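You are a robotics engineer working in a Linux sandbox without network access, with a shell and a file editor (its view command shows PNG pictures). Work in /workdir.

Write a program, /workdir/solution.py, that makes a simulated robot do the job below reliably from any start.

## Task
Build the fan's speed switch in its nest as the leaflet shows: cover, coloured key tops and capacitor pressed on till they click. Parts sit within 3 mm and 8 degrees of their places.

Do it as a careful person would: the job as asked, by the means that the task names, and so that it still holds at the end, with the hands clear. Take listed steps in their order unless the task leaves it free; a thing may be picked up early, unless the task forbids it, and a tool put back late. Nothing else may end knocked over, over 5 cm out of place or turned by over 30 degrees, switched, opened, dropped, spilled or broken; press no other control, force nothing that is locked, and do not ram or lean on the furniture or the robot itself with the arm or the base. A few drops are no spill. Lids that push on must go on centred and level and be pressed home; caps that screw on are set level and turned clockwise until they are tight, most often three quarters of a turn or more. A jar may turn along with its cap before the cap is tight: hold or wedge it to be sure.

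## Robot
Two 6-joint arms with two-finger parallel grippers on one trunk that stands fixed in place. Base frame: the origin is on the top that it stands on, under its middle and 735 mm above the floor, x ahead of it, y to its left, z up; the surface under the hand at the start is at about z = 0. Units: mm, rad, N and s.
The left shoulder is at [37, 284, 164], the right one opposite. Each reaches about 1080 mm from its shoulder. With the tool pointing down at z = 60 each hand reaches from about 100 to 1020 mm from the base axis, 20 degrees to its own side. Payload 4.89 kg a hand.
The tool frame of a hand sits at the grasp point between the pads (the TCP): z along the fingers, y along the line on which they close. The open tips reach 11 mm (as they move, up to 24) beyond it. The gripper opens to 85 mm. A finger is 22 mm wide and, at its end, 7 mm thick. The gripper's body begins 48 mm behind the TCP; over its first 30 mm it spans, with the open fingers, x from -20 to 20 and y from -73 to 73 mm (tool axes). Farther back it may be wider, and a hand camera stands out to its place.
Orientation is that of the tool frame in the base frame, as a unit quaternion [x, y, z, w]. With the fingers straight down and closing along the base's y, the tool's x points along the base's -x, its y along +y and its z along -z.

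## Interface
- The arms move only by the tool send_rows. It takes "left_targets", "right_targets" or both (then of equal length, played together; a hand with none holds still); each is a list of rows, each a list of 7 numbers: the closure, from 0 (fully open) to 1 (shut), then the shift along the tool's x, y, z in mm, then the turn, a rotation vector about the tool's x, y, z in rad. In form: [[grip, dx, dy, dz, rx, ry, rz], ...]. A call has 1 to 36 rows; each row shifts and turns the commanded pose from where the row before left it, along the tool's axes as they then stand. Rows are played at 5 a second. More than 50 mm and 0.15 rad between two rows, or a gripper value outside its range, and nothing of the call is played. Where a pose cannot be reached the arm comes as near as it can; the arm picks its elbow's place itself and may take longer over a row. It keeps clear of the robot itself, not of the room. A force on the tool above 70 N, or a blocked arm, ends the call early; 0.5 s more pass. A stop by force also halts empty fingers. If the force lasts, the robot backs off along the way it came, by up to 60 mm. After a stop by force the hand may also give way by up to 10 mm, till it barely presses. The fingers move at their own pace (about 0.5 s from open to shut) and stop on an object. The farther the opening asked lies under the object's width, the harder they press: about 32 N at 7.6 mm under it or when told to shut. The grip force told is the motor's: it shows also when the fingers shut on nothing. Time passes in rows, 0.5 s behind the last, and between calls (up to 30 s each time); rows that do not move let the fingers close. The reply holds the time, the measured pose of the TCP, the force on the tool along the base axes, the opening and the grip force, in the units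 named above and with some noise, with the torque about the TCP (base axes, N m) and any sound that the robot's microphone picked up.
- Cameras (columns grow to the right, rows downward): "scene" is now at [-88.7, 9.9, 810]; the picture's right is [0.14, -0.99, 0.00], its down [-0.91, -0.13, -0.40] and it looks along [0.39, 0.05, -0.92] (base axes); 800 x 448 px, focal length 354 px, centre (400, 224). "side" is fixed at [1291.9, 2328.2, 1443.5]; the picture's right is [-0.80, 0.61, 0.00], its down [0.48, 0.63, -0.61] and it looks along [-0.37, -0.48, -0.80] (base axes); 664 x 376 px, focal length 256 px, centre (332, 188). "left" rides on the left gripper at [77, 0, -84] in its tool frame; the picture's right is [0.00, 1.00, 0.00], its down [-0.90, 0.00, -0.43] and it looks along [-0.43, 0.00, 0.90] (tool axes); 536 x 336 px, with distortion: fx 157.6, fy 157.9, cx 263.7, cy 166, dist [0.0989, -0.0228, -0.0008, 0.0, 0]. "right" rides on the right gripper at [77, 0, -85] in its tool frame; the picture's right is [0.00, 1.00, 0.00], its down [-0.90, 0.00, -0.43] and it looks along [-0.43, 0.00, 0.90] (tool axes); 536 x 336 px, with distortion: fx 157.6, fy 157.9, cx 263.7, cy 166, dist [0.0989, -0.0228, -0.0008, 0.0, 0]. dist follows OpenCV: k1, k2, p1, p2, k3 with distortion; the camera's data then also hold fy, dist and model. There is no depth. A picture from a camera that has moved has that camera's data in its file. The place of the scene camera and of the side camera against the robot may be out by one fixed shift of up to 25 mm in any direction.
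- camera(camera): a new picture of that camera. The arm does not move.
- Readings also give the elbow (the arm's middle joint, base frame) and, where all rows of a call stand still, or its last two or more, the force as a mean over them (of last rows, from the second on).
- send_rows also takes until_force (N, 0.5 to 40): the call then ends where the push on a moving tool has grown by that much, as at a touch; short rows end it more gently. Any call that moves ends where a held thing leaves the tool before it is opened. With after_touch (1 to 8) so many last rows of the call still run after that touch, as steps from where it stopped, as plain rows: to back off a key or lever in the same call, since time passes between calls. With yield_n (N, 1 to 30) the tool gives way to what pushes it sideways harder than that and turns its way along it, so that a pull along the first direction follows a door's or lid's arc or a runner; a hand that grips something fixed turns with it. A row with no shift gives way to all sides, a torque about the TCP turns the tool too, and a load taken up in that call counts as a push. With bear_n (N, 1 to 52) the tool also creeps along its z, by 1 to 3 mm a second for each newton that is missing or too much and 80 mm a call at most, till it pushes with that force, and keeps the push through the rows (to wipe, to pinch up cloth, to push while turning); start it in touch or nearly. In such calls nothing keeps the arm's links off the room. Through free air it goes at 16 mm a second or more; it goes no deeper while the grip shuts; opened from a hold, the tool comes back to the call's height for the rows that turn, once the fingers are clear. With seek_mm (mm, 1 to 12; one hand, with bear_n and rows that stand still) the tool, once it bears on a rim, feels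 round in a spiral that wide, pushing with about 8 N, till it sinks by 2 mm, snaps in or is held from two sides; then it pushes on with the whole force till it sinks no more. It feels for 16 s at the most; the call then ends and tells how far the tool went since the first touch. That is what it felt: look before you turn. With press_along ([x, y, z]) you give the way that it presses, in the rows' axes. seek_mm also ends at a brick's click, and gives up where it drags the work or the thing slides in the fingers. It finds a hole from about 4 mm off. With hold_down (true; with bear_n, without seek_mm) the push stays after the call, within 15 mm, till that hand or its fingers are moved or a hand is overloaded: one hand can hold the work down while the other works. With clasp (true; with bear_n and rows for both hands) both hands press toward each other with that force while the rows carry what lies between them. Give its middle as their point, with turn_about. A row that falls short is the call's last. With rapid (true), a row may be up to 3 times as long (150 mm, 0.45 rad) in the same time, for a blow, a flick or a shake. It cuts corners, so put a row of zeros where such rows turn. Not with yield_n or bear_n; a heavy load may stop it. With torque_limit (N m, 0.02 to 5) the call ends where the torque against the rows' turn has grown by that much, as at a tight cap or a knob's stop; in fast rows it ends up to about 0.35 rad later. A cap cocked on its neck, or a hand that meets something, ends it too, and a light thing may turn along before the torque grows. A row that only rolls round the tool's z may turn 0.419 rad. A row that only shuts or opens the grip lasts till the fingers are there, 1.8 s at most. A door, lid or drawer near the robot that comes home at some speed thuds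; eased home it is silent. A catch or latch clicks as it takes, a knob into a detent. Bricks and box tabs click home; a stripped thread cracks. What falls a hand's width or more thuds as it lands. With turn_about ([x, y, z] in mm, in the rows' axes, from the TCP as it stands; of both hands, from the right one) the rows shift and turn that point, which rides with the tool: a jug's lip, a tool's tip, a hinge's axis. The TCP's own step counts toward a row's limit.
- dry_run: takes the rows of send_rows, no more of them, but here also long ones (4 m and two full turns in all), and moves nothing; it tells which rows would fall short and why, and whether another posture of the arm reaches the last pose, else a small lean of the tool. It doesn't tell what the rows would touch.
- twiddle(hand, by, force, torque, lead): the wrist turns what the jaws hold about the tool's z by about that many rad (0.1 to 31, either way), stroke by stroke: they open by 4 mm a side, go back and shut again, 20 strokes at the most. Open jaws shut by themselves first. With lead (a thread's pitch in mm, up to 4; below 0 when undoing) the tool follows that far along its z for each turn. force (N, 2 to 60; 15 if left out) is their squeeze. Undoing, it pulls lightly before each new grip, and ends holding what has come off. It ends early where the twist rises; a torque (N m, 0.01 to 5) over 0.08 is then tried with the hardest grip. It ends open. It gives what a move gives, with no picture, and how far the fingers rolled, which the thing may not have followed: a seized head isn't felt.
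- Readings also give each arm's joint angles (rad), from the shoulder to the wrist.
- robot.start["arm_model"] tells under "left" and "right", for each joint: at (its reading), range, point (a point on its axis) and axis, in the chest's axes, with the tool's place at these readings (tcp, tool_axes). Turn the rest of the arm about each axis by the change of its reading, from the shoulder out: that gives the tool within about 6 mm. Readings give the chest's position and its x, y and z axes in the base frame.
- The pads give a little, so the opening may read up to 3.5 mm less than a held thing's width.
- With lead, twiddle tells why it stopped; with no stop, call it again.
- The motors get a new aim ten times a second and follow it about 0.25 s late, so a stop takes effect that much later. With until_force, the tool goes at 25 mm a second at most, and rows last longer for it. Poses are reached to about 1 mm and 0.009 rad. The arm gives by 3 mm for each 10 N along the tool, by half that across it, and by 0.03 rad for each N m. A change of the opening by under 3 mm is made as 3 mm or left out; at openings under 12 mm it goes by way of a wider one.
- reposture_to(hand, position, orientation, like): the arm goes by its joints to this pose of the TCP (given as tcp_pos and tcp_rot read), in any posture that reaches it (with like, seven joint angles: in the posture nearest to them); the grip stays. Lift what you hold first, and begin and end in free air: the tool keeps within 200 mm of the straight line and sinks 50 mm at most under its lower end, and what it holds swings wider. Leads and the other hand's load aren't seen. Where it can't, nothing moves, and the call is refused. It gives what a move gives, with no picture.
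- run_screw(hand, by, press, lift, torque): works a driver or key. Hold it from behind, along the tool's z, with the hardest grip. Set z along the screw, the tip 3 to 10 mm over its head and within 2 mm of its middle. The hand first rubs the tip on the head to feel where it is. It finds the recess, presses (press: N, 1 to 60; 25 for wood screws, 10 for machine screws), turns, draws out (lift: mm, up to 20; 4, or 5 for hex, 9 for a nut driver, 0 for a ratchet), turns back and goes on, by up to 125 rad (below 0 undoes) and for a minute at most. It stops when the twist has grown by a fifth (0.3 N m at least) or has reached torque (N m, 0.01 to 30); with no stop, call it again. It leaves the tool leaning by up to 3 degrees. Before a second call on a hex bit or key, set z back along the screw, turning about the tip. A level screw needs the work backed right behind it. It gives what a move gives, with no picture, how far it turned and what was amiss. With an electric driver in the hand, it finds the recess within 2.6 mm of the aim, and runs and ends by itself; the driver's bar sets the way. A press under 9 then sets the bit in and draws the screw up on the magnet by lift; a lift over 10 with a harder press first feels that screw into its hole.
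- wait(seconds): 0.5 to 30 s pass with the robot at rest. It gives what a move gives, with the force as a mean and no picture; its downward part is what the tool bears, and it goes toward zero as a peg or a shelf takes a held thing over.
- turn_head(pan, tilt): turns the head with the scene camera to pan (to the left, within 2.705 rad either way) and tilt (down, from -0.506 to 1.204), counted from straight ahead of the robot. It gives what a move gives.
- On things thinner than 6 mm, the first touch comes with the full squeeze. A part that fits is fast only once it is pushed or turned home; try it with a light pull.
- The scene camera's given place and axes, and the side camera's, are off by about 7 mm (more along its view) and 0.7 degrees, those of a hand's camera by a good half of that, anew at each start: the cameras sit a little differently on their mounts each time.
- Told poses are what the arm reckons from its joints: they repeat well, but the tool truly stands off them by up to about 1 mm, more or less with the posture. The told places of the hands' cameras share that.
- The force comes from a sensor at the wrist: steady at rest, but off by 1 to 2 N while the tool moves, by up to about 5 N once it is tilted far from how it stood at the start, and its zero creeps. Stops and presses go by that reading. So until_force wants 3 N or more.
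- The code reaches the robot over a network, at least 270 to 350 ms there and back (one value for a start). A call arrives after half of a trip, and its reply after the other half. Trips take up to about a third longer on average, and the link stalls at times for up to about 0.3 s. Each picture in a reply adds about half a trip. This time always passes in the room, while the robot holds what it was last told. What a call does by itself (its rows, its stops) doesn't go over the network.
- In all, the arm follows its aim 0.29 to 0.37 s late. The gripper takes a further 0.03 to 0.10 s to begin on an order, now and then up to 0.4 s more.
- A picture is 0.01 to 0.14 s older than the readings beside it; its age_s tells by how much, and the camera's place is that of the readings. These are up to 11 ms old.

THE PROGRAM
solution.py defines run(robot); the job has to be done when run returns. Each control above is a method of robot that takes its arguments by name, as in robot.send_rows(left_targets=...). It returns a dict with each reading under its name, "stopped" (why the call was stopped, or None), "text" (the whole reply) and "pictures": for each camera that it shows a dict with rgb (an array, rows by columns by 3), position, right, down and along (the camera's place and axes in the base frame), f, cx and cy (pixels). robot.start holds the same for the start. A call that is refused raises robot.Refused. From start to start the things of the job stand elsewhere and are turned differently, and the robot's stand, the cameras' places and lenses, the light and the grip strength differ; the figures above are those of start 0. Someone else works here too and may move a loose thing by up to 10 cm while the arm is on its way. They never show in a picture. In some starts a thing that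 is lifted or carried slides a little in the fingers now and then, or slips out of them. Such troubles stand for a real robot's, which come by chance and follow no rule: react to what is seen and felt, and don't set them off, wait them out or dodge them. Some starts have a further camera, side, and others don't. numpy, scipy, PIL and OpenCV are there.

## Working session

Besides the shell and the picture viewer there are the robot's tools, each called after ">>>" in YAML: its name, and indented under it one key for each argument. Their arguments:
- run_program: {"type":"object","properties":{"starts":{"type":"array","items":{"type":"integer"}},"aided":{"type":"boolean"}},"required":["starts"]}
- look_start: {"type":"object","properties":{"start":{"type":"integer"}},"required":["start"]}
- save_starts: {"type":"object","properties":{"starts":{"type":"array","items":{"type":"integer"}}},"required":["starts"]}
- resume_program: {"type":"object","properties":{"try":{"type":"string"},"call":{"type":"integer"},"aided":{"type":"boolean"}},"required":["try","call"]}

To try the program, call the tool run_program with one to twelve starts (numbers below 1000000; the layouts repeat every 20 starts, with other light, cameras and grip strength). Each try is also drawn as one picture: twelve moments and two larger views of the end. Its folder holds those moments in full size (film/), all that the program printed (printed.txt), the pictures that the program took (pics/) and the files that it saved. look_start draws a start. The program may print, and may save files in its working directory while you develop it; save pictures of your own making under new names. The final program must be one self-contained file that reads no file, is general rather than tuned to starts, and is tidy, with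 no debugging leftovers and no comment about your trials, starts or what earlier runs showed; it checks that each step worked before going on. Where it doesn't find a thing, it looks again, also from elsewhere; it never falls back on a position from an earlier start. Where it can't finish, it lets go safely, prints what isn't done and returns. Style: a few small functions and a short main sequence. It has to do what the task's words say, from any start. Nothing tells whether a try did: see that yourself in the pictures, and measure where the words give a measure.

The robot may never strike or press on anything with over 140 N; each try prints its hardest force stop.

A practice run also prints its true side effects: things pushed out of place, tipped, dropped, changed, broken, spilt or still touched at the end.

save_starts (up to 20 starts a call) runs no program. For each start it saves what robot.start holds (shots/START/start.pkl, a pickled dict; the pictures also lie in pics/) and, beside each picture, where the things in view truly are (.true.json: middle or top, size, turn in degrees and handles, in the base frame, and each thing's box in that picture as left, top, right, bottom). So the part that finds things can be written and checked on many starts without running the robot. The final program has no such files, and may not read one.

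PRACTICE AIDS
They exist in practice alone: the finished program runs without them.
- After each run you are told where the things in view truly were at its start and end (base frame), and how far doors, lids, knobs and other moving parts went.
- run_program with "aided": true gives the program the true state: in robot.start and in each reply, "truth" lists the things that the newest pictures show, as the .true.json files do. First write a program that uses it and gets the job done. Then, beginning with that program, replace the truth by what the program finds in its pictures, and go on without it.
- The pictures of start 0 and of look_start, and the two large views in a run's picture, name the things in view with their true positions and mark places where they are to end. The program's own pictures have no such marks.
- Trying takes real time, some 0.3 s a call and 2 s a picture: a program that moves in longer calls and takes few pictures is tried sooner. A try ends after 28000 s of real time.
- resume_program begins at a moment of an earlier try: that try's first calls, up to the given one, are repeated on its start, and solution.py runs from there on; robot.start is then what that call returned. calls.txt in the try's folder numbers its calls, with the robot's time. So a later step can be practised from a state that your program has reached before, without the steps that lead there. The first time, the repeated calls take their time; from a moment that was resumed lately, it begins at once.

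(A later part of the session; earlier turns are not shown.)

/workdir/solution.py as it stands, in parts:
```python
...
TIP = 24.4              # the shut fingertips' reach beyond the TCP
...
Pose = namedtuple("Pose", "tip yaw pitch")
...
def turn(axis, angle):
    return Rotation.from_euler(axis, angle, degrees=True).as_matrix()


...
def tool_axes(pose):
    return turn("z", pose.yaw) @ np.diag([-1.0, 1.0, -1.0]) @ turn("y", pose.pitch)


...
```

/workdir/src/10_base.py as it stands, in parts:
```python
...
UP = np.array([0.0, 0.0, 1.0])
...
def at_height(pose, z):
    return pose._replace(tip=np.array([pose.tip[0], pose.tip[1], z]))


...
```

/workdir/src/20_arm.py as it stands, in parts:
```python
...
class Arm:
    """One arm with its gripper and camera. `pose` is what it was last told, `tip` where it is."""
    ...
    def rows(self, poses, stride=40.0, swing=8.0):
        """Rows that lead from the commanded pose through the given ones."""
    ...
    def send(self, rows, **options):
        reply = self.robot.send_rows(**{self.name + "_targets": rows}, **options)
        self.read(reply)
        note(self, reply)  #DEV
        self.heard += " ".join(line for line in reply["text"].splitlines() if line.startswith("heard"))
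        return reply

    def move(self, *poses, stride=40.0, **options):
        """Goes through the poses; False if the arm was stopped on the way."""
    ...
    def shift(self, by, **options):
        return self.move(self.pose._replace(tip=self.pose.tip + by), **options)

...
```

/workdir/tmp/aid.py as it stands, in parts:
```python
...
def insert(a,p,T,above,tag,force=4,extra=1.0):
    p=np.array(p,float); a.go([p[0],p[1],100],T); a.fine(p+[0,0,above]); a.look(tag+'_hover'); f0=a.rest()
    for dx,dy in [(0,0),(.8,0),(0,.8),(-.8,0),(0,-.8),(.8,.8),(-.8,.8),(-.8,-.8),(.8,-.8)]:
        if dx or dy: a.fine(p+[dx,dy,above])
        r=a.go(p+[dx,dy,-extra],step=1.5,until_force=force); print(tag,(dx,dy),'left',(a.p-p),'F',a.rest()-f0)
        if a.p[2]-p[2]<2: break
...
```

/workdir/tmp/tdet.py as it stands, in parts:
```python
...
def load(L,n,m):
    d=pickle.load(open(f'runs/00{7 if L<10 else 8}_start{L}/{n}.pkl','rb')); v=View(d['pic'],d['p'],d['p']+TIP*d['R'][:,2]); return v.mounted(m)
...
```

```bash
cd /workdir; grep -v "joints allow\|seed\|  view" runs/015_start16/log.txt | cut -c1-170 | awk '/probe|press /{n++; if(n<=2) print; last=$0; next} {if(n>2) print "   ...(" n " probes) last: " last; n=0; print}' | head -150
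```

```text
[38] right site [360.5  50.1   1.4] 0.1 mount [ 2.   1.  -4.7 -0.2  0.1  0.4]
[73] left site [360.2  50.2   0.7] 0.01 mount [ 2.6 -1.2  1.2 -0.   0.5 -0.4]
[104] survey [('cover', 0, 455, -251), ('yellow', 0, 357, -253), ('red ke', 0, 375, -120), ('green ', 0, 355, -305), ('contac', 0, 375, 228), ('capaci', 90, 318, 233), ('
[111] contact strip ('x', 0) [375.2 239.4  19.7] -0.1 l 0.96 ERR [ 0.2 -0.6  0.7] tilt 0
[116]   gripped left Pose(tip=array([375.1, 240.2,  19.7]), yaw=np.float64(90.00881352360523), pitch=0) gap 1.9 want 2 F [0.4 0.1 0.4]
[118]   in hand [-0.8  0.1  0. ] likeness 0.8909449
[144]     probe [0. 0.] left [ 0.4 -0.4  1.7] F [-0.1  0.4 -0.1]
[144]   seated [ 0.4 -0.4  1.7] click 0
[153] latch bar ('x', 0) [430.2 239.4  19.7] 0.1 l 0.88 ERR [ 0.2 -0.6  0.7] tilt 0
[158]   gripped left Pose(tip=array([430.1, 240.2,  19.7]), yaw=np.float64(90.00881352360523), pitch=0) gap 1.9 want 2 F [ 0.5 -0.5  0.8]
[160]   in hand [-1.6  0.2  0. ] likeness 0.7887067
[174]     probe [0. 0.] left [-0.1  0.1 28.4] F [-0.2  0.9  4.2]
[182]     probe [ 0.  -0.9] left [ 0.6 -0.8 28.2] F [0.1 0.9 4.3]
   ...(11 probes) last: [256]     probe [0.  1.8] left [0.2 1.7 2.3] F [0.7 1.3 0.9]
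[256]   seated [0.2 1.7 2.3] click 0
[265] spring ('x', 0) [297.3 -24.7  24.7] 0.0 l 0.98 ERR [0.3 0.3 0.7] tilt 0
[276]   gripped left Pose(tip=array([297.3, -24.7,  28.7]), yaw=np.float64(90.0), pitch=0) gap 10.3 want 10 F [0.8 0.6 0.7]
[290]     probe [0. 0.] left [ 0.2 -0.1  2. ] F [-0.1  0.5 -0.1]
[290]   seated [ 0.2 -0.1  2. ] click 0
[299] spring ('x', 0) [222.7 275.4  24.7] 0.0 l 0.97 ERR [0.7 0.4 0.7] tilt 0
[344]   gripped left Pose(tip=array([222.9, 276.5,  17. ]), yaw=np.float64(-104.99999999999997), pitch=15) gap 10.0 want 9.9 F [-0.5  0.2  0.3]
[355]   set aside Pose(tip=array([259.7,  51.1,  17. ]), yaw=np.float64(-61.57683865955209), pitch=15) at [ 0.1 -0.2  0.1] gap 10.0
[365] spring ('x', 0) [260.6  49.5  24.7] 0.0 l 0.98 ERR [0.6 0.5 0.7] tilt 0
[376]   gripped left Pose(tip=array([260.6,  49.5,  28.7]), yaw=np.float64(-90.0), pitch=0) gap 10.0 want 10 F [0.2 0.2 1.1]
[394]     probe [0. 0.] left [-0.2 -0.2  2.6] F [ 0.1  0.3 -0.6]
[394]   seated [-0.2 -0.2  2.6] click 0
[403] spring ('x', 0) [221.3 302.1  24.7] 0.0 l 0.98 ERR [0.3 0.1 0.7] tilt 0
[411]   gripped left Pose(tip=array([221.1, 303.2,  17. ]), yaw=np.float64(-75.00000000000001), pitch=15) gap 9.6 want 9.9 F [ 0.3  0.6 -0.3]
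[422]   set aside Pose(tip=array([259.7,  51.1,  17. ]), yaw=np.float64(-61.576838659552074), pitch=15) at [-0.2 -0.4  0.6] gap 9.6
[432] spring ('x', 0) [260.8  49.5  24.7] 0.0 l 0.98 ERR [0.8 0.5 0.7] tilt 0
[443]   gripped left Pose(tip=array([260.8,  49.5,  28.7]), yaw=np.float64(-90.0), pitch=0) gap 10.3 want 10 F [0.  0.7 1.2]
[462]     probe [0. 0.] left [-0.2  0.4  2.4] F [0.3 1.1 0.2]
[462]   seated [-0.2  0.4  2.4] click 0
[471] spring ('x', 0) [252.2 372.6  24.7] 0.0 l 0.98 ERR [0.2 0.6 0.7] tilt 0
[476]   gripped left Pose(tip=array([251.2, 373.2,  17. ]), yaw=np.float64(-29.999999999999922), pitch=15) gap 10.0 want 9.9 F [0.5 0.8 0.2]
[487]   set aside Pose(tip=array([259.7,  51.1,  17. ]), yaw=np.float64(-61.576838659552074), pitch=15) at [-0.4 -1.   1.2] gap 9.6
[497] spring ('x', 0) [260.   48.8  24.7] 0.0 l 0.97 ERR [0.  0.8 0.7] tilt 0
[508]   gripped left Pose(tip=array([260. ,  48.8,  28.7]), yaw=np.float64(-90.0), pitch=0) gap 10.3 want 10 F [-0.5  0.6  1.1]
[522]     probe [0. 0.] left [-0.1 -0.3  2.7] F [-0.1  0.5  0.1]
[522]   seated [-0.1 -0.3  2.7] click 0
[531] plunger ('x', 0) [ 307.9 -118.4   30.4] 0.0 l 0.98 ERR [0.9 0.6 1.4] tilt 0
[542]   gripped right Pose(tip=array([ 307.9, -118.4,   30.4]), yaw=np.float64(-90.0), pitch=0) gap 10.0 want 10 F [-0.2  0.5  0. ]
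[558]     probe [0. 0.] left [-0.  -0.6 -1.6] F [0.2 0.5 0.5]
[558]   seated [-0.  -0.6 -1.6] click 0
[567] plunger ('x', 0) [ 294.6 -163.4   30.4] 0.0 l 0.98 ERR [0.6 0.6 1.4] tilt 0
[578]   gripped right Pose(tip=array([ 294.6, -163.4,   30.4]), yaw=np.float64(-90.0), pitch=0) gap 10.0 want 10 F [-0.1  0.5  0.1]
[593]     probe [0. 0.] left [ 0.6 -0.5 -1.1] F [0.6 0.6 2.3]
[593]   seated [ 0.6 -0.5 -1.1] click 0
[602] plunger ('x', 0) [ 223.8 -156.2   30.4] 0.0 l 0.98 ERR [0.8 0.8 1.4] tilt 0
[613]   gripped right Pose(tip=array([ 223.8, -156.2,   30.4]), yaw=np.float64(-90.00000000000001), pitch=0) gap 10.0 want 10 F [0.  0.2 0.9]
[628]     probe [0. 0.] left [ 0.5 -0.2 -0.7] F [0.  0.3 3.1]
[628]   seated [ 0.5 -0.2 -0.7] click 0
[637] plunger ('x', 0) [ 272.  -231.6   30.4] 0.0 l 0.98 ERR [1.  0.4 1.4] tilt 0
[648]   gripped right Pose(tip=array([ 272. , -231.6,   30.4]), yaw=np.float64(-90.0), pitch=0) gap 9.6 want 10 F [-0.1  0.2  0.5]
[661]     probe [0. 0.] left [ 0.3  0.1 -0.5] F [-0.2  0.5  2.5]
[661]   seated [ 0.3  0.1 -0.5] click 0
[670] cover ('x', 0) [ 455.6 -251.2   26.6] 288.0 l 0.97 ERR [ 0.6 -0.2  1.6] tilt 0
[675]   gripped right Pose(tip=array([ 455.6, -251.2,   25.9]), yaw=np.float64(17.975484257536905), pitch=0) gap 49.9 want 50 F [-0.1  0.7  0.3]
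[677]   in hand [-0.5  0.1 -0.8] likeness 0.9375272
[690]     probe [0. 0.] left [ 0.   0.2 22.5] F [-1.4  0.2  5. ]
[705]     probe [ 0.  -0.9] left [ 0.2 -0.3  0.6] F [-0.8  2.6  4. ]
   ...(7 probes) last: [710]     press [360.7  49.6  35.1] [-4.2  0.4 19.2] heard: snap
[711]   seated [ 0.2  0.1 -0.7] click True
[720] red key top ('x', 0) [ 376.  -120.    19.9] 0.0 l 0.98 ERR [1.  0.  0.9] tilt 0
[731]   gripped right Pose(tip=array([ 376. , -120. ,   16.4]), yaw=np.float64(-90.0), pitch=0) gap 18.8 want 19 F [-0.3  0.1  0.5]
[742]     probe [0. 0.] left [ 0.2 -0.1 -2. ] F [ 0.2 -0.1  0.5]
[743]     press [360.9  86.2  59.9] [0.  0.  4.1] 
   ...(3 probes) last: [744]     press [361.1  86.5  59.2] [0.1 0.1 4.9] heard: snap
[745]   seated [ 0.2  0.2 -3.1] click True
[755] white key top ('x', 0) [459.9  85.9  19.2] 0.0 l 0.99 ERR [-0.1 -0.1  0.2] tilt 0
[766]   gripped left Pose(tip=array([459.9,  85.9,  15.7]), yaw=np.float64(-90.0), pitch=0) gap 18.8 want 19 F [-0.1  0.   0.9]
[779]     probe [0. 0.] left [-0.2  0.   3.4] F [ 0.4  0.  -0.1]
[780]     press [360.   62.1  64.8] [0.3 0.3 1.7] 
   ...(4 probes) last: [782]     press [360.6  61.7  63.1] [-0.1  0.1  5.5] heard: snap
[783]   seated [ 0.1 -0.   1.8] click True
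[793] yellow key top ('x', 0) [ 357.1 -253.    19.9] 0.0 l 0.99 ERR [ 1.1 -0.   0.9] tilt 0
[804]   gripped right Pose(tip=array([ 357.1, -253. ,   16.4]), yaw=np.float64(-90.0), pitch=0) gap 18.8 want 19 F [-0.4  0.3  0.3]
[818]     probe [0. 0.] left [ 0.3  0.1 -1.6] F [-0.3  0.7  0.2]
[819]     press [361.   38.4  60.3] [-0.5  0.7  3.3] 
   ...(4 probes) last: [821]     press [361.6  38.2  58.9] [-0.2  0.3  7. ] heard: snap
[822]   seated [ 0.5 -0.1 -3.2] click True
[831] green key top ('x', 0) [ 354.8 -305.5   19.9] 0.0 l 0.98 ERR [ 0.8 -0.5  0.9] tilt 0
[842]   gripped right Pose(tip=array([ 354.8, -305.5,   16.4]), yaw=np.float64(-90.0), pitch=0) gap 18.8 want 19 F [-0.5  0.1  0.5]
[856]     probe [0. 0.] left [ 0.4  0.1 -1.1] F [-0.3  0.2  2.5]
[857]     press [361.2  14.3  61. ] [-0.3  0.1  4.5] 
   ...(3 probes) last: [858]     press [360.9  14.2  59.9] [0.1 0.3 6.2] heard: snap
[859]   seated [ 0.7 -0.6 -2.4] click True
[869] capacitor ('x', 90) [316.9 232.4  20.7] 306.3 l 0.95 ERR [-4.1 -2.6  0.7] tilt 90
[874]   gripped left Pose(tip=array([319.5, 234.3,  22.8]), yaw=np.float64(-143.69587490507976), pitch=52) gap 36.0 want 36.0 F [-2.3  0.9  0.8]
[885]     probe [0. 0.] left [ 0.6 -0.9  9.1] F [-0.4  0.9  2.7]
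[894]     probe [ 0.  -0.9] left [ 0.6 -1.3  8.8] F [-0.4  1.2  3.4]
   ...(23 probes) last: [1070]     probe [0.  2.7] left [0.6 2.2 7.3] F [-0.8  0.3  5.2]
[1081]   set aside Pose(tip=array([260.3,  53.4,  22.8]), yaw=np.float64(-91.57683865955208), pitch=52) at [-0.5 -0.7  3.6] gap 36.0
[1091] capacitor ('x', 90) [259.   50.2  20.7] -0.3 l 0.96 ERR [-0.  -4.8  0.7] tilt 90
[1096]   gripped left Pose(tip=array([259. ,  54.7,  23.7]), yaw=np.float64(-90.27973811122683), pitch=60) gap 36.0 want 36.0 F [-1.1  1.6 -1.5]
[1106]     probe [0. 0.] left [0.4 0.2 9. ] F [-0.1  0.4  2.9]
[1113]     probe [ 0.  -0.9] left [-0.  -1.1  9.2] F [-0.5  0.4  4.7]
   ...(23 probes) last: [1303]     probe [0.  2.7] left [0.1 2.6 8.8] F [ 0.4 -0.9  3.3]
[1314]   set aside Pose(tip=array([260.3,  54.6,  23.7]), yaw=np.float64(-91.57683865955207), pitch=60) at [-0.7 -0.4  3.9] gap 36.0
[1324] capacitor ('x', 90) [259.8  51.5  20.7] -1.1 l 0.96 ERR [-0.2 -4.5  0.7] tilt 90
[1329]   gripped left Pose(tip=array([259.9,  56. ,  23.7]), yaw=np.float64(-91.13210368835864), pitch=60) gap 36.0 want 36.0 F [-1.   0.9 -1.2]
[1345]     probe [0. 0.] left [-0.5 -1.1  8.1] F [-0.7  0.1  3.6]
[1355]     probe [ 0.  -0.9] left [ 0.6 -0.9  8.2] F [-0.5 -0.1  3.6]
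   ...(23 probes) last: [1553]     probe [0.  2.7] left [0.4 2.2 8.9] F [0.2 0.  0.8]
[1564]   set aside Pose(tip=array([260.3,  54.6,  23.7]), yaw=np.float64(-91.5768386595521), pitch=60) at [-0.8 -0.6  6. ] gap 36.0
[1574] capacitor ('x', 90) [258.9  48.8  20.7] -0.1 l 0.96 ERR [ 0.9 -4.2  0.7] tilt 90
[1579]   gripped left Pose(tip=array([258.9,  53.3,  23.7]), yaw=np.float64(-90.07348853013977), pitch=60) gap 36.0 want 36.0 F [-1.2  1.4 -0.9]
[1594]     probe [0. 0.] left [-0.  -0.1  9.5] F [-0.2  0.5  0.2]
[1603]     probe [ 0.  -0.9] left [ 0.3 -0.6  9.7] F [0.3 0.2 0.3]
   ...(23 probes) last: [1818]     probe [0.  2.7] left [-0.2  3.  12.4] F [0.4 0.1 0.5]
[1829]   set aside Pose(tip=array([260.3,  54.6,  23.7]), yaw=np.float64(-91.57683865955207), pitch=60) at [-0.3 -0.2  8.7] gap 36.0
[1839] capacitor ('x', 90) [260.4  49.5  20.7] -0.2 l 0.97 ERR [ 0.4 -4.5  0.7] tilt 90
[1844]   gripped left Pose(tip=array([260.4,  54. ,  23.7]), yaw=np.float64(-90.15271412288071), pitch=60) gap 0.0 want 36.0 F [-1.1  1.8 -0.8]
[1853] capacitor ('x', 90) [251.9  50.5  20.7] -4.9 l 0.93 ERR [-0.1 -4.5  0.7] tilt 90
[1858]   gripped left Pose(tip=array([252.3,  55. ,  23.7]), yaw=np.float64(-94.88404871649914), pitch=60) gap 36.0 want 36.0 F [-1.3  1.1 -1.2]
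[1869]     probe [0. 0.] left [-0.2  0.3  7.1] F [ 0.2 -0.2  3.1]
[1876]     probe [ 0.  -0.9] left [ 0.6 -0.4  7. ] F [0.8 3.1 4.4]
   ...(23 probes) last: [2011]     probe [0.  2.7] left [0.3 2.2 6.9] F [-0.2 -1.3  2.4]
[2022]   set aside Pose(tip=array([260.3,  54.6,  23.7]), yaw=np.float64(-91.5768386595521), pitch=60) at [-0.5 -0.6  1. ] gap 36.0
[2032] capacitor ('x', 90) [260.6  48.9  20.7] 0.1 l 0.97 ERR [ 0.6 -4.1  0.7] tilt 90
[2037]   gripped left Pose(tip=array([260.6,  53.4,  23.7]), yaw=np.float64(-89.89492479760932), pitch=60) gap 36.4 want 36.0 F [-1.   1.3 -1.2]
[2050]     probe [0. 0.] left [0.3 0.5 7.3] F [0.  0.9 4.6]
[2056]     probe [ 0.  -0.9] left [-0.  -0.1  7.8] F [-0.5  3.9  3.6]
   ...(23 probes) last: [2199]     probe [0.  2.7] left [0.4 2.5 8.5] F [ 0.5 -0.4  2.8]
[2210]   set aside Pose(tip=array([260.3,  54.6,  23.7]), yaw=np.float64(-91.57683865955207), pitch=60) at [-0.3 -0.3  1. ] gap 36.0
[2220] capacitor ('x', 90) [260.8  51.7  20.7] -0.2 l 0.97 ERR [ 0.8 -4.3  0.7] tilt 90
[2225]   gripped left Pose(tip=array([260.8,  56.2,  23.7]), yaw=np.float64(-90.17513220816838), pitch=60) gap 36.4 want 36.0 F [-1.3  2.  -1.4]
[2234]     probe [0. 0.] left [ 0.2 -0.1  9. ] F [0.1 0.7 3.2]
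[2242]     probe [ 0.  -0.9] left [ 0.6 -0.8  9.3] F [0.4 0.7 3. ]
   ...(23 probes) last: [2401]     probe [0.  2.7] left [0.3 2.4 7.5] F [0.3 0.9 4.8]
[2413]   set aside Pose(tip=array([260.3,  54.6,  23.7]), yaw=np.float64(-91.57683865955208), pitch=60) at [-0.1 -0.1  2.1] gap 36.0
[2420]   END latch bar [14.8  0.8 23.3] -90.0 0
[2420]   END contact strip [-14.2  -0.2  23.3] -90.0 0
[2420]   END key plunger [ 0.8 11.8 47.3] 142.0 0
[2420]   END key plunger [-0.2 35.8 47.3] -9.0 0
[2420]   END key plunger [  0.8 -36.2  47.3] -170.0 0
[2420]   END red key top [-0.2 35.8 63.3] -142.0 0
[2420]   END white key top [ 0.8 11.8 63.3] -79.0 0
[2420]   END yellow key top [ -0.2 -12.2  63.3] -105.0 0
[2420]   END green key top [  0.8 -36.2  63.3] 30.0 0
[2420]   END switch cover [-0.2 -0.2 34.3] -90.0 0
[2420]   END run capacitor [-99.2   5.9  19.3] 91.0 90
[2420]   END switch housing [  0.8 -20.2  28.3] -90.0 0
[2420]   END speed switch board [-0.2 -0.2 10.3] -90.0 0
[2420]   END speed switch leaflet [275.8  -9.2 132.3] -90.0 0
```

```bash
cd /workdir; head -c 600 runs/015_start16/calls.txt; echo; ls runs/015_start16 | grep -v "^v" ; cat > tmp/drift.py <<'E'
import pickle,glob,sys,numpy as np
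sys.path.insert(0,'/workdir')
from solution import *
np.set_printoptions(suppress=True, precision=2, linewidth=200)
for f in sorted(glob.glob(sys.argv[1]+'/v*.pkl'))[::2]:
    name,pic,tcp,tip,mount,site,pose,truth=pickle.load(open(f,'rb'))
    pose=Pose(*pose)
    A=tool_axes(pose)
    C=np.array([pic[k] for k in('right','down','along')]).T
    M=turn('xyz',[-25.5,0,90])
    R=C@M.T
    print(f[-7:-4],name[0],pose.tip.round(),round(pose.yaw),round(pose.pitch),'err',tip-pose.tip,'rot',Rotation.from_matrix(R@A.T).as_rotvec(degrees=True), 'z', np.degrees((tip-tcp)/TIP-A[:,2]))
E
python3 tmp/drift.py runs/015_start16
```

```text
1 1.0 s send_rows
2 3.7 s send_rows
3 5.0 s send_rows
4 7.5 s send_rows
5 7.8 s dry_run
6 8.9 s send_rows
7 13.0 s send_rows
8 13.3 s camera
9 14.6 s dry_run
10 16.4 s send_rows
11 16.7 s camera
12 17.1 s dry_run
13 19.3 s send_rows
14 19.6 s camera
15 20.1 s dry_run
16 22.2 s send_rows
17 22.5 s camera
18 23.0 s dry_run
19 25.7 s send_rows
20 26.0 s camera
21 26.5 s dry_run
22 30.2 s send_rows
23 30.4 s camera
24 30.9 s dry_run
25 32.9 s send_rows
26 33.1 s camera
27 33.6 s dry_run
28 38.3 s send_rows
29 38.6 s camera
30 39.0 s dry_run
31 41.6 s send_rows
32 41.9 s camera
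33 42.3 s dry_run
34
calls.txt
film
film.png
log.txt
pics
printed.txt
solution.py
001 r [361.   0. 181.] 0 8 err [-0.73  0.4  -2.01] rot [-0.29  0.05  0.13] z [-0.02 -0.47  0.01]
003 r [408.  36.  85.] 0 0 err [-1.15 -0.2  -1.4 ] rot [-0.19  0.1   0.11] z [-0.11 -0.23  0.  ]
005 r [358. -34.  55.] 0 -25 err [-0.6   0.1  -0.82] rot [-0.3   0.14 -0.04] z [-0.04 -0.22 -0.02]
007 r [358. -29.  60.] -90 0 err [-0.24 -0.34 -1.5 ] rot [-0.27  0.35  0.08] z [-0.32 -0.32  0.  ]
009 r [358. -34.  50.] 90 0 err [-1.03 -0.37 -1.2 ] rot [-0.38  0.08 -0.01] z [-0.08 -0.41  0.  ]
011 r [358.  86. 130.] 90 0 err [-0.27 -0.24 -1.2 ] rot [-0.35  0.1  -0.01] z [-0.16 -0.32  0.  ]
013 l [398. -36. 190.] 0 0 err [-0.85 -0.65  0.3 ] rot [ 0.08  0.32 -0.18] z [-0.34  0.12  0.  ]
015 l [388. -86.  55.] 0 25 err [-0.43 -0.35  0.34] rot [-0.01  0.3  -0.01] z [-0.27  0.11  0.12]
017 l [ 388. -106.   70.] -90 0 err [-0.63 -0.6  -0.1 ] rot [-0.2   0.07  0.12] z [-0.08 -0.24  0.  ]
019 l [393.  -1. 130.] 45 0 err [-0.44 -1.    0.1 ] rot [-0.06 -0.01 -0.02] z [ 0.04 -0.11  0.  ]
021 l [358.  46.  62.] 90 0 err [-0.23 -0.97  0.1 ] rot [ 0.09  0.09 -0.02] z [-0.08  0.08  0.  ]
023 l [461. 110. 116.] 0 8 err [-0.48 -0.9  -0.02] rot [-0.25 -0.06  0.16] z [ 0.09 -0.24 -0.01]
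025 l [255. 300. 105.] 0 22 err [-1.21 -0.5  -0.02] rot [-0.24  0.11  0.02] z [-0.14 -0.23  0.06]
027 l [461. 330. 116.] 0 8 err [-0.83 -0.45 -0.7 ] rot [-0.14  0.19 -0.13] z [-0.26 -0.11  0.04]
029 r [ 261. -110.  109.] 0 15 err [-0.69 -0.25 -1.03] rot [-0.34  0.35  0.11] z [-0.28 -0.34  0.08]
031 r [ 336. -400.  109.] 0 15 err [-0.45 -0.09 -0.35] rot [-0.25  0.24 -0.06] z [-0.17 -0.21  0.05]
033 l [460. 229.  66.] -31 0 err [-0.59 -0.93 -0.2 ] rot [ 0.15  0.03 -0.04] z [0.06 0.22 0.  ]
035 l [275. 127.  69.] 90 0 err [-0.5  -0.71  1.2 ] rot [0.02 0.17 0.05] z [-0.08  0.08  0.  ]
037 l [441. 186.  66.] -26 0 err [-0.5   0.15  0.2 ] rot [-0.21  0.15  0.01] z [-0.05 -0.22  0.  ]
039 l [371. -67.  66.] -62 0 err [0.11 0.25 1.6 ] rot [-0.05 -0.06  0.26] z [ 0.1  -0.06  0.  ]
041 l [282. 282.  64.] -42 15 err [0.63 0.22 1.31] rot [ 0.06 -0.1  -0.03] z [ 0.13  0.06 -0.01]
043 l [334.   8.  66.] -62 0 err [ 0.13 -0.66  2.1 ] rot [ 0.15 -0.14  0.03] z [0.12 0.2  0.  ]
045 l [274. 320.  65.] -36 19 err [ 0.17 -0.51  2.04] rot [-0.11 -0.01  0.05] z [ 0.06 -0.14 -0.04]
047 l [334.   8.  66.] -62 0 err [ 0.16 -0.64  1.8 ] rot [-0.23  0.17  0.03] z [-0.27 -0.24  0.  ]
049 l [294. 408.  66.] -14 19 err [-1.03  0.09  1.78] rot [-0.01 -0.07  0.08] z [ 0.06 -0.05 -0.03]
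051 l [334.   8.  66.] -62 0 err [-0.38  0.05  2.6 ] rot [0.21 0.08 0.2 ] z [-0.14  0.22  0.  ]
053 r [318. -34.  66.] 51 0 err [-0.82 -0.24 -2.  ] rot [-0.3   0.11 -0.1 ] z [-0.06 -0.41  0.  ]
055 r [310. -80.  66.] 48 0 err [-0.84 -0.19 -1.2 ] rot [-0.09  0.15 -0.03] z [-0.1  -0.05  0.  ]
057 r [224. -72.  66.] 58 0 err [-0.53  0.3  -0.8 ] rot [-0.36  0.23  0.02] z [-0.14 -0.21  0.  ]
059 r [ 294. -153.   65.] 42 1 err [-0.25 -0.6  -0.92] rot [-0.2   0.2   0.07] z [-0.15 -0.23  0.01]
061 r [ 504. -181.   66.] 23 0 err [-0.15 -0.44 -1.4 ] rot [-0.1   0.39 -0.01] z [-0.45 -0.09  0.  ]
063 r [360.  50.  90.] 90 0 err [-0.56  0.11 -2.05] rot [-0.46  0.15 -0.28] z [-0.16 -0.49  0.  ]
065 r [ 430. -130.   66.] 44 0 err [-0.36 -0.13 -1.6 ] rot [-0.42  0.12  0.04] z [-0.09 -0.4   0.  ]
067 l [457.  32.  66.] -40 0 err [-0.57 -0.06  3.3 ] rot [-0.04  0.06  0.39] z [0. 0. 0.]
069 r [ 407. -277.   66.] 29 0 err [-0.91  0.5  -1.2 ] rot [-0.21  0.3  -0.05] z [-0.3 -0.2  0. ]
071 r [ 401. -336.   66.] 21 0 err [-0.56 -0.65 -1.1 ] rot [-0.39  0.19  0.05] z [-0.18 -0.27  0.  ]
073 l [316. 178.  66.] -36 0 err [-0.55  0.34  3.9 ] rot [0.02 0.27 0.36] z [-0.22  0.07  0.  ]
075 l [236.   1.  66.] -62 0 err [-0.45 -0.72  3.7 ] rot [-0.06  0.15  0.2 ] z [-0.06 -0.1   0.  ]
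077 l [236.   1.  66.] -62 0 err [-0.39  0.09  6.4 ] rot [-0.07 -0.03  0.23] z [ 0.1  -0.06  0.  ]
079 l [236.   1.  66.] -62 0 err [ 0.01 -0.49  8.6 ] rot [0.12 0.15 0.07] z [-0.14  0.22  0.  ]
081 l [236.   1.  66.] -62 0 err [-0.25 -0.42 12.4 ] rot [-0.11  0.14  0.4 ] z [-0.06 -0.1   0.  ]
083 l [236.  -0.  66.] -62 0 err [ 0.15 -0.53 -0.1 ] rot [-0.05  0.05  0.33] z [0. 0. 0.]
085 l [236.   1.  66.] -62 0 err [ 0.09 -0.14  1.6 ] rot [0.16 0.03 0.16] z [0.06 0.1  0.  ]
087 l [236.   1.  66.] -62 0 err [-0.11 -0.34  2.1 ] rot [ 0.11 -0.02  0.05] z [0.06 0.1  0.  ]
```

```bash
cd /workdir; grep -E "^(104|256|522|661|711|869|1070) " runs/015_start16/calls.txt
cat src/10_base.py src/20_arm.py | grep -v '#DEV$' > solution.py; cat >> solution.py <<'E'
np.set_printoptions(suppress=True, precision=2, linewidth=200)
def run(robot):
    f=open('log.txt','w')
    a=Arm(robot,'left')
    def L(tag,r=None):
        print(tag,'cmd',a.pose.tip,'err',a.tip-a.pose.tip,'F',a.force,file=f,flush=True)
    a.opening=0
    P=Pose(np.array([250.,50,100]),90,0)
    a.move(at_height(a.pose,300),at_height(P,300),P);L('big')
    for i in range(2): a.move(a.pose);L('still')
    rng=np.random.default_rng(0)
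    for i in range(8):
        Q=P._replace(tip=P.tip+rng.uniform(-2,2,3)*[1,1,0])
        a.move(at_height(Q,103),Q);L('hop')
        if i<3: a.move(Q);L('  still')
    for i in range(6):
        Q=P._replace(tip=P.tip+rng.uniform(-2,2,3)*[1,1,0])
        a.move(at_height(Q,104),Q,stride=1.5);L('slowhop')
    for i in range(6):
        a.shift(-2*UP);L('down2')
    for i in range(8):
        a.shift(-0.4*UP);L('down.4')
    for i in range(6):
        a.shift(np.array([0.4,0,0]));L('x.4')
    a.move(at_height(P,20));L('low')
    for k in range(2):
        for z in (14,12,10,9,14):
            a.move(at_height(P,z));L('press')
    for stride in (0.5,1,2):
        a.move(at_height(P,18));L('up')
        r=a.send(a.rows([at_height(P,6)],stride),until_force=3);L('until %s'%stride);print('   ',r['stopped'],r['t'],a.tip,file=f)
        a.pose=a.pose._replace(tip=a.tip)
        a.move(a.pose);L('still')
        a.shift(5*UP);L('up5')
    a.move(at_height(P,18));L('up')
    r=a.send(a.rows([at_height(P,6)],1)+[[1,0,0,-2,0,0,0]],until_force=3,after_touch=1);L('after');print('   ',r['text'],a.tip,file=f)
    a.pose=a.pose._replace(tip=a.tip)
    a.shift(5*UP);L('up5')
    r=a.send([[1,0,0,0,0,0,0]]*10,bear_n=3);L('bear');print('   ',r['text'],a.tip,file=f)
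    a.pose=a.pose._replace(tip=a.tip)
    a.shift(5*UP);L('up5')
    a.shift(50*UP)
E
```

```text
104 132.9 s camera
256 375.9 s send_rows
522 728.6 s send_rows
661 946.2 s send_rows
711 1016.5 s send_rows
869 1256.6 s camera
1070 1524.0 s send_rows
```

>>> run_program:
  starts: [16]
  aided: true

```text
start 16: the program ran to its end; ended at 98 s after 69 calls; force stops 0; side effects: none; picture: runs/016_start16/film.png
truly, at the start (base frame, mm): latch bar middle [430.0, 240.0, 19.0], turned -90.0 degrees; contact strip middle [375.0, 240.0, 19.0], turned -90.0 degrees; key plunger middle [307.0, -119.0, 29.0], turned 167.0 degrees; red key top middle [375.0, -120.0, 19.0], turned 35.0 degrees; white key top middle [460.0, 86.0, 19.0], turned 102.0 degrees; yellow key top middle [356.0, -253.0, 19.0], turned 73.0 degrees; green key top middle [354.0, -305.0, 19.0], turned -150.0 degrees; switch cover middle [455.0, -251.0, 25.0], turned -162.0 degrees; run capacitor middle [321.0, 235.0, 20.0], turned 35.0 degrees; speed switch leaflet middle [636.0, 41.0, 133.0], turned -90.0 degrees; switch housing middle [360.0, 30.0, 29.0], turned -90.0 degrees; speed switch board middle [360.0, 50.0, 11.0], turned -90.0 degrees
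truly, at the end (base frame, mm): latch bar middle [430.0, 240.0, 19.0], turned -90.0 degrees; contact strip middle [375.0, 240.0, 19.0], turned -90.0 degrees; key plunger middle [307.0, -119.0, 29.0], turned 167.0 degrees; red key top middle [375.0, -120.0, 19.0], turned 35.0 degrees; white key top middle [460.0, 86.0, 19.0], turned 102.0 degrees; yellow key top middle [356.0, -253.0, 19.0], turned 73.0 degrees; green key top middle [354.0, -305.0, 19.0], turned -150.0 degrees; switch cover middle [455.0, -251.0, 25.0], turned -162.0 degrees; run capacitor middle [321.0, 235.0, 20.0], turned 34.0 degrees; switch housing middle [360.0, 30.0, 29.0], turned -90.0 degrees; speed switch board middle [360.0, 50.0, 11.0], turned -90.0 degrees; speed switch leaflet middle [636.0, 41.0, 133.0], turned -90.0 degrees
```

```bash
cd /workdir; grep -v "^left_\|^right_\|^chest\|^head" runs/016_start16/log.txt | cut -c1-260
```

```text
big cmd [250.  50. 100.] err [-0.14 -0.03  0.3 ] F [0.  0.3 0.6]
still cmd [250.  50. 100.] err [0.1  0.13 0.3 ] F [0.  0.3 0.5]
still cmd [250.  50. 100.] err [0.1  0.13 0.3 ] F [0.1 0.4 0.7]
hop cmd [250.55  49.08 100.  ] err [-0.02  0.39 -0.1 ] F [-0.1  0.3  0.2]
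  still cmd [250.55  49.08 100.  ] err [0.05 0.36 0.1 ] F [-0.1  0.3  0.4]
hop cmd [248.07  51.25 100.  ] err [-0.24  0.02  0.2 ] F [ 0.8 -0.2  0.2]
  still cmd [248.07  51.25 100.  ] err [-0.27 -0.02  0.2 ] F [ 0.6 -0.3  0. ]
hop cmd [250.43  50.92 100.  ] err [-0.1   0.45  0.2 ] F [0.1 0.2 0.4]
  still cmd [250.43  50.92 100.  ] err [-0.13  0.42  0.3 ] F [0.1 0.2 0.6]
hop cmd [251.74  51.26 100.  ] err [-0.21  0.61  0.2 ] F [0.  0.2 0.4]
hop cmd [251.43  48.13 100.  ] err [0.3  0.23 0.  ] F [0.4 0.2 0. ]
hop cmd [248.7   51.45 100.  ] err [-0.21 -0.02  0.4 ] F [0.3 0.1 0.9]
hop cmd [249.2   49.69 100.  ] err [ 0.13 -0.22  0.6 ] F [ 0.  -0.1  0.6]
hop cmd [248.5   50.68 100.  ] err [-0.07  0.69 -0.1 ] F [0.1 0.2 0.2]
slowhop cmd [250.46  49.53 100.  ] err [-0.03  0.03  0.  ] F [0.5 0.1 0.4]
slowhop cmd [251.92  50.74 100.  ] err [-0.19  0.33  0.4 ] F [0.6 0.2 0.9]
slowhop cmd [250.75  49.56 100.  ] err [-0.02  0.01  0.4 ] F [0.6 0.3 0.4]
slowhop cmd [250.89  50.1  100.  ] err [-0.55  0.17  0.5 ] F [ 0.2 -0.1  0.5]
slowhop cmd [249.94  51.56 100.  ] err [-0.21  0.21  0.6 ] F [-0.1  0.2  0.3]
slowhop cmd [249.43  50.29 100.  ] err [-0.3   0.18  0.7 ] F [0.8 0.1 0.1]
down2 cmd [249.43  50.29  98.  ] err [-0.2   0.08  0.6 ] F [ 0.6 -0.4  0.2]
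down2 cmd [249.43  50.29  96.  ] err [-0.3   0.08  0.6 ] F [-0.3  0.2  0.8]
down2 cmd [249.43  50.29  94.  ] err [-0.13 -0.05  0.3 ] F [0.2 0.1 0.6]
down2 cmd [249.43  50.29  92.  ] err [-0.2   0.08  0.3 ] F [0. 0. 1.]
down2 cmd [249.43  50.29  90.  ] err [0.1  0.18 0.3 ] F [0.  0.  0.5]
down2 cmd [249.43  50.29  88.  ] err [0.1  0.08 0.2 ] F [0.2 0.4 0.4]
down.4 cmd [249.43  50.29  87.6 ] err [0.07 0.05 0.5 ] F [0.3 0.4 0.3]
down.4 cmd [249.43  50.29  87.2 ] err [-0.13 -0.05 -0.2 ] F [0.  0.4 0.6]
down.4 cmd [249.43  50.29  86.8 ] err [-0.13 -0.05  0.2 ] F [0.2 0.4 0.3]
down.4 cmd [249.43  50.29  86.4 ] err [-0.13 -0.05  0.6 ] F [0.2 0.3 0.2]
down.4 cmd [249.43  50.29  86.  ] err [-0.23 -0.05  0.3 ] F [0.1 0.  0.6]
down.4 cmd [249.43  50.29  85.6 ] err [-0.33 -0.05  0.7 ] F [0.2 0.  0.7]
down.4 cmd [249.43  50.29  85.2 ] err [-0.33 -0.05  1.1 ] F [0.1 0.2 0.5]
down.4 cmd [249.43  50.29  84.8 ] err [-0.23  0.05  0.4 ] F [0.3 0.5 0.7]
x.4 cmd [249.83  50.29  84.8 ] err [-0.73  0.05  0.4 ] F [0.6 0.2 0.5]
x.4 cmd [250.23  50.29  84.8 ] err [-0.13  0.55  0.2 ] F [0.3 0.  0.4]
x.4 cmd [250.63  50.29  84.8 ] err [-0.53  0.55  0.2 ] F [ 0.4 -0.2  0.7]
x.4 cmd [251.03  50.29  84.8 ] err [-0.93  0.55  0.3 ] F [0.4 0.  0.5]
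x.4 cmd [251.43  50.29  84.8 ] err [-0.33  0.95  0.1 ] F [ 0.3 -0.2  0.7]
x.4 cmd [251.83  50.29  84.8 ] err [-0.6  -0.32  0.1 ] F [0.3 0.  0.2]
low cmd [250.  50.  20.] err [-0.57  0.87  0.6 ] F [ 0.4 -0.2  0.4]
press cmd [250.  50.  14.] err [-0.37  0.57  1.  ] F [0.2 0.  0.1]
press cmd [250.  50.  12.] err [-0.3   0.53  0.9 ] F [ 0.6 -0.1  0.8]
press cmd [250.  50.  10.] err [-0.1   0.53  1.4 ] F [-0.1  0.5  3.3]
press cmd [250.  50.   9.] err [-0.1   0.53  2.4 ] F [-0.8  1.4  6.7]
press cmd [250.  50.  14.] err [-0.17  0.67  0.5 ] F [ 0.4 -0.3  0.4]
press cmd [250.  50.  14.] err [-0.2   0.53  0.5 ] F [0.3 0.  0.3]
press cmd [250.  50.  12.] err [-0.2   0.43  0.3 ] F [ 0.7 -0.1  0.6]
press cmd [250.  50.  10.] err [-0.3   0.33  1.2 ] F [0.2 0.7 4. ]
press cmd [250.  50.   9.] err [-0.3   0.33  2.2 ] F [-0.4  1.3  6.7]
press cmd [250.  50.  14.] err [-0.27  0.67  0.4 ] F [0.1 0.1 0.8]
up cmd [250.  50.  18.] err [-0.3   0.43  0.3 ] F [-0.1 -0.4  0.6]
until 0.5 cmd [250.  50.  18.] err [-0.2   0.33 -6.5 ] F [0.8 0.1 1. ]
    stopped in row 16 (left hand): the force on the tool changed by as much as was asked; the commanded pose now lies on the row's line, as far along as the tool got 73.3 [249.8   50.33  11.5 ]
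still cmd [249.8   50.33  11.5 ] err [0. 0. 0.] F [0.9 0.3 1. ]
up5 cmd [249.8   50.33  16.5 ] err [-0.5  0.2  0.3] F [ 0.5  0.  -0.1]
up cmd [250.  50.  18.] err [-0.5   0.63 -0.3 ] F [0.4 0.1 0.2]
until 1 cmd [250.  50.  18.] err [-0.   -0.37 -6.3 ] F [ 0.7 -0.3  1.2]
    stopped in row 9 (left hand): the force on the tool changed by as much as was asked; the commanded pose now lies on the row's line, as far along as the tool got 79.3 [250.    49.63  11.7 ]
still cmd [250.    49.63  11.7 ] err [0. 0. 0.] F [ 0.6 -0.2  0.8]
up5 cmd [250.    49.63  16.7 ] err [-0.2  0.   0. ] F [ 0.1 -0.4  0.3]
up cmd [250.  50.  18.] err [-0.6   0.63 -0.4 ] F [ 0.1 -0.4  0.2]
until 2 cmd [250.  50.  18.] err [ 0.3   0.53 -6.6 ] F [ 0.5 -0.1  1. ]
    stopped in row 5 (left hand): the force on the tool changed by as much as was asked; the commanded pose now lies on the row's line, as far along as the tool got 84.6 [250.3   50.53  11.4 ]
still cmd [250.3   50.53  11.4 ] err [-0.1  0.   0. ] F [0.5 0.  0.8]
up5 cmd [250.3   50.53  16.4 ] err [-0.4  0.2  0.4] F [0.6 0.2 0. ]
up cmd [250.  50.  18.] err [-0.57 -0.43 -0.3 ] F [0.4 0.3 0.7]
after cmd [250.  50.  18.] err [ 0.1  -0.27 -4.4 ] F [ 0.2 -0.2  0.2]
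    t: 91.3
left joints allow a turn about the tool's z of: [5.411, -0.698]
a touch in row 9; it went on from row 13
up5 cmd [250.1   49.73  18.6 ] err [-0.1  0.1  0.1] F [0.4 0.2 0. ]
bear cmd [250.1   49.73  18.6 ] err [-0.2  0.1 -7.2] F [-0.1  0.7  3.5]
    t: 95.3
left joints allow a turn about the tool's z of: [5.411, -0.698]
up5 cmd [249.9   49.83  16.4 ] err [ 0.   0.1 -0.9] F [ 0.3 -0.5 -0.1]
```

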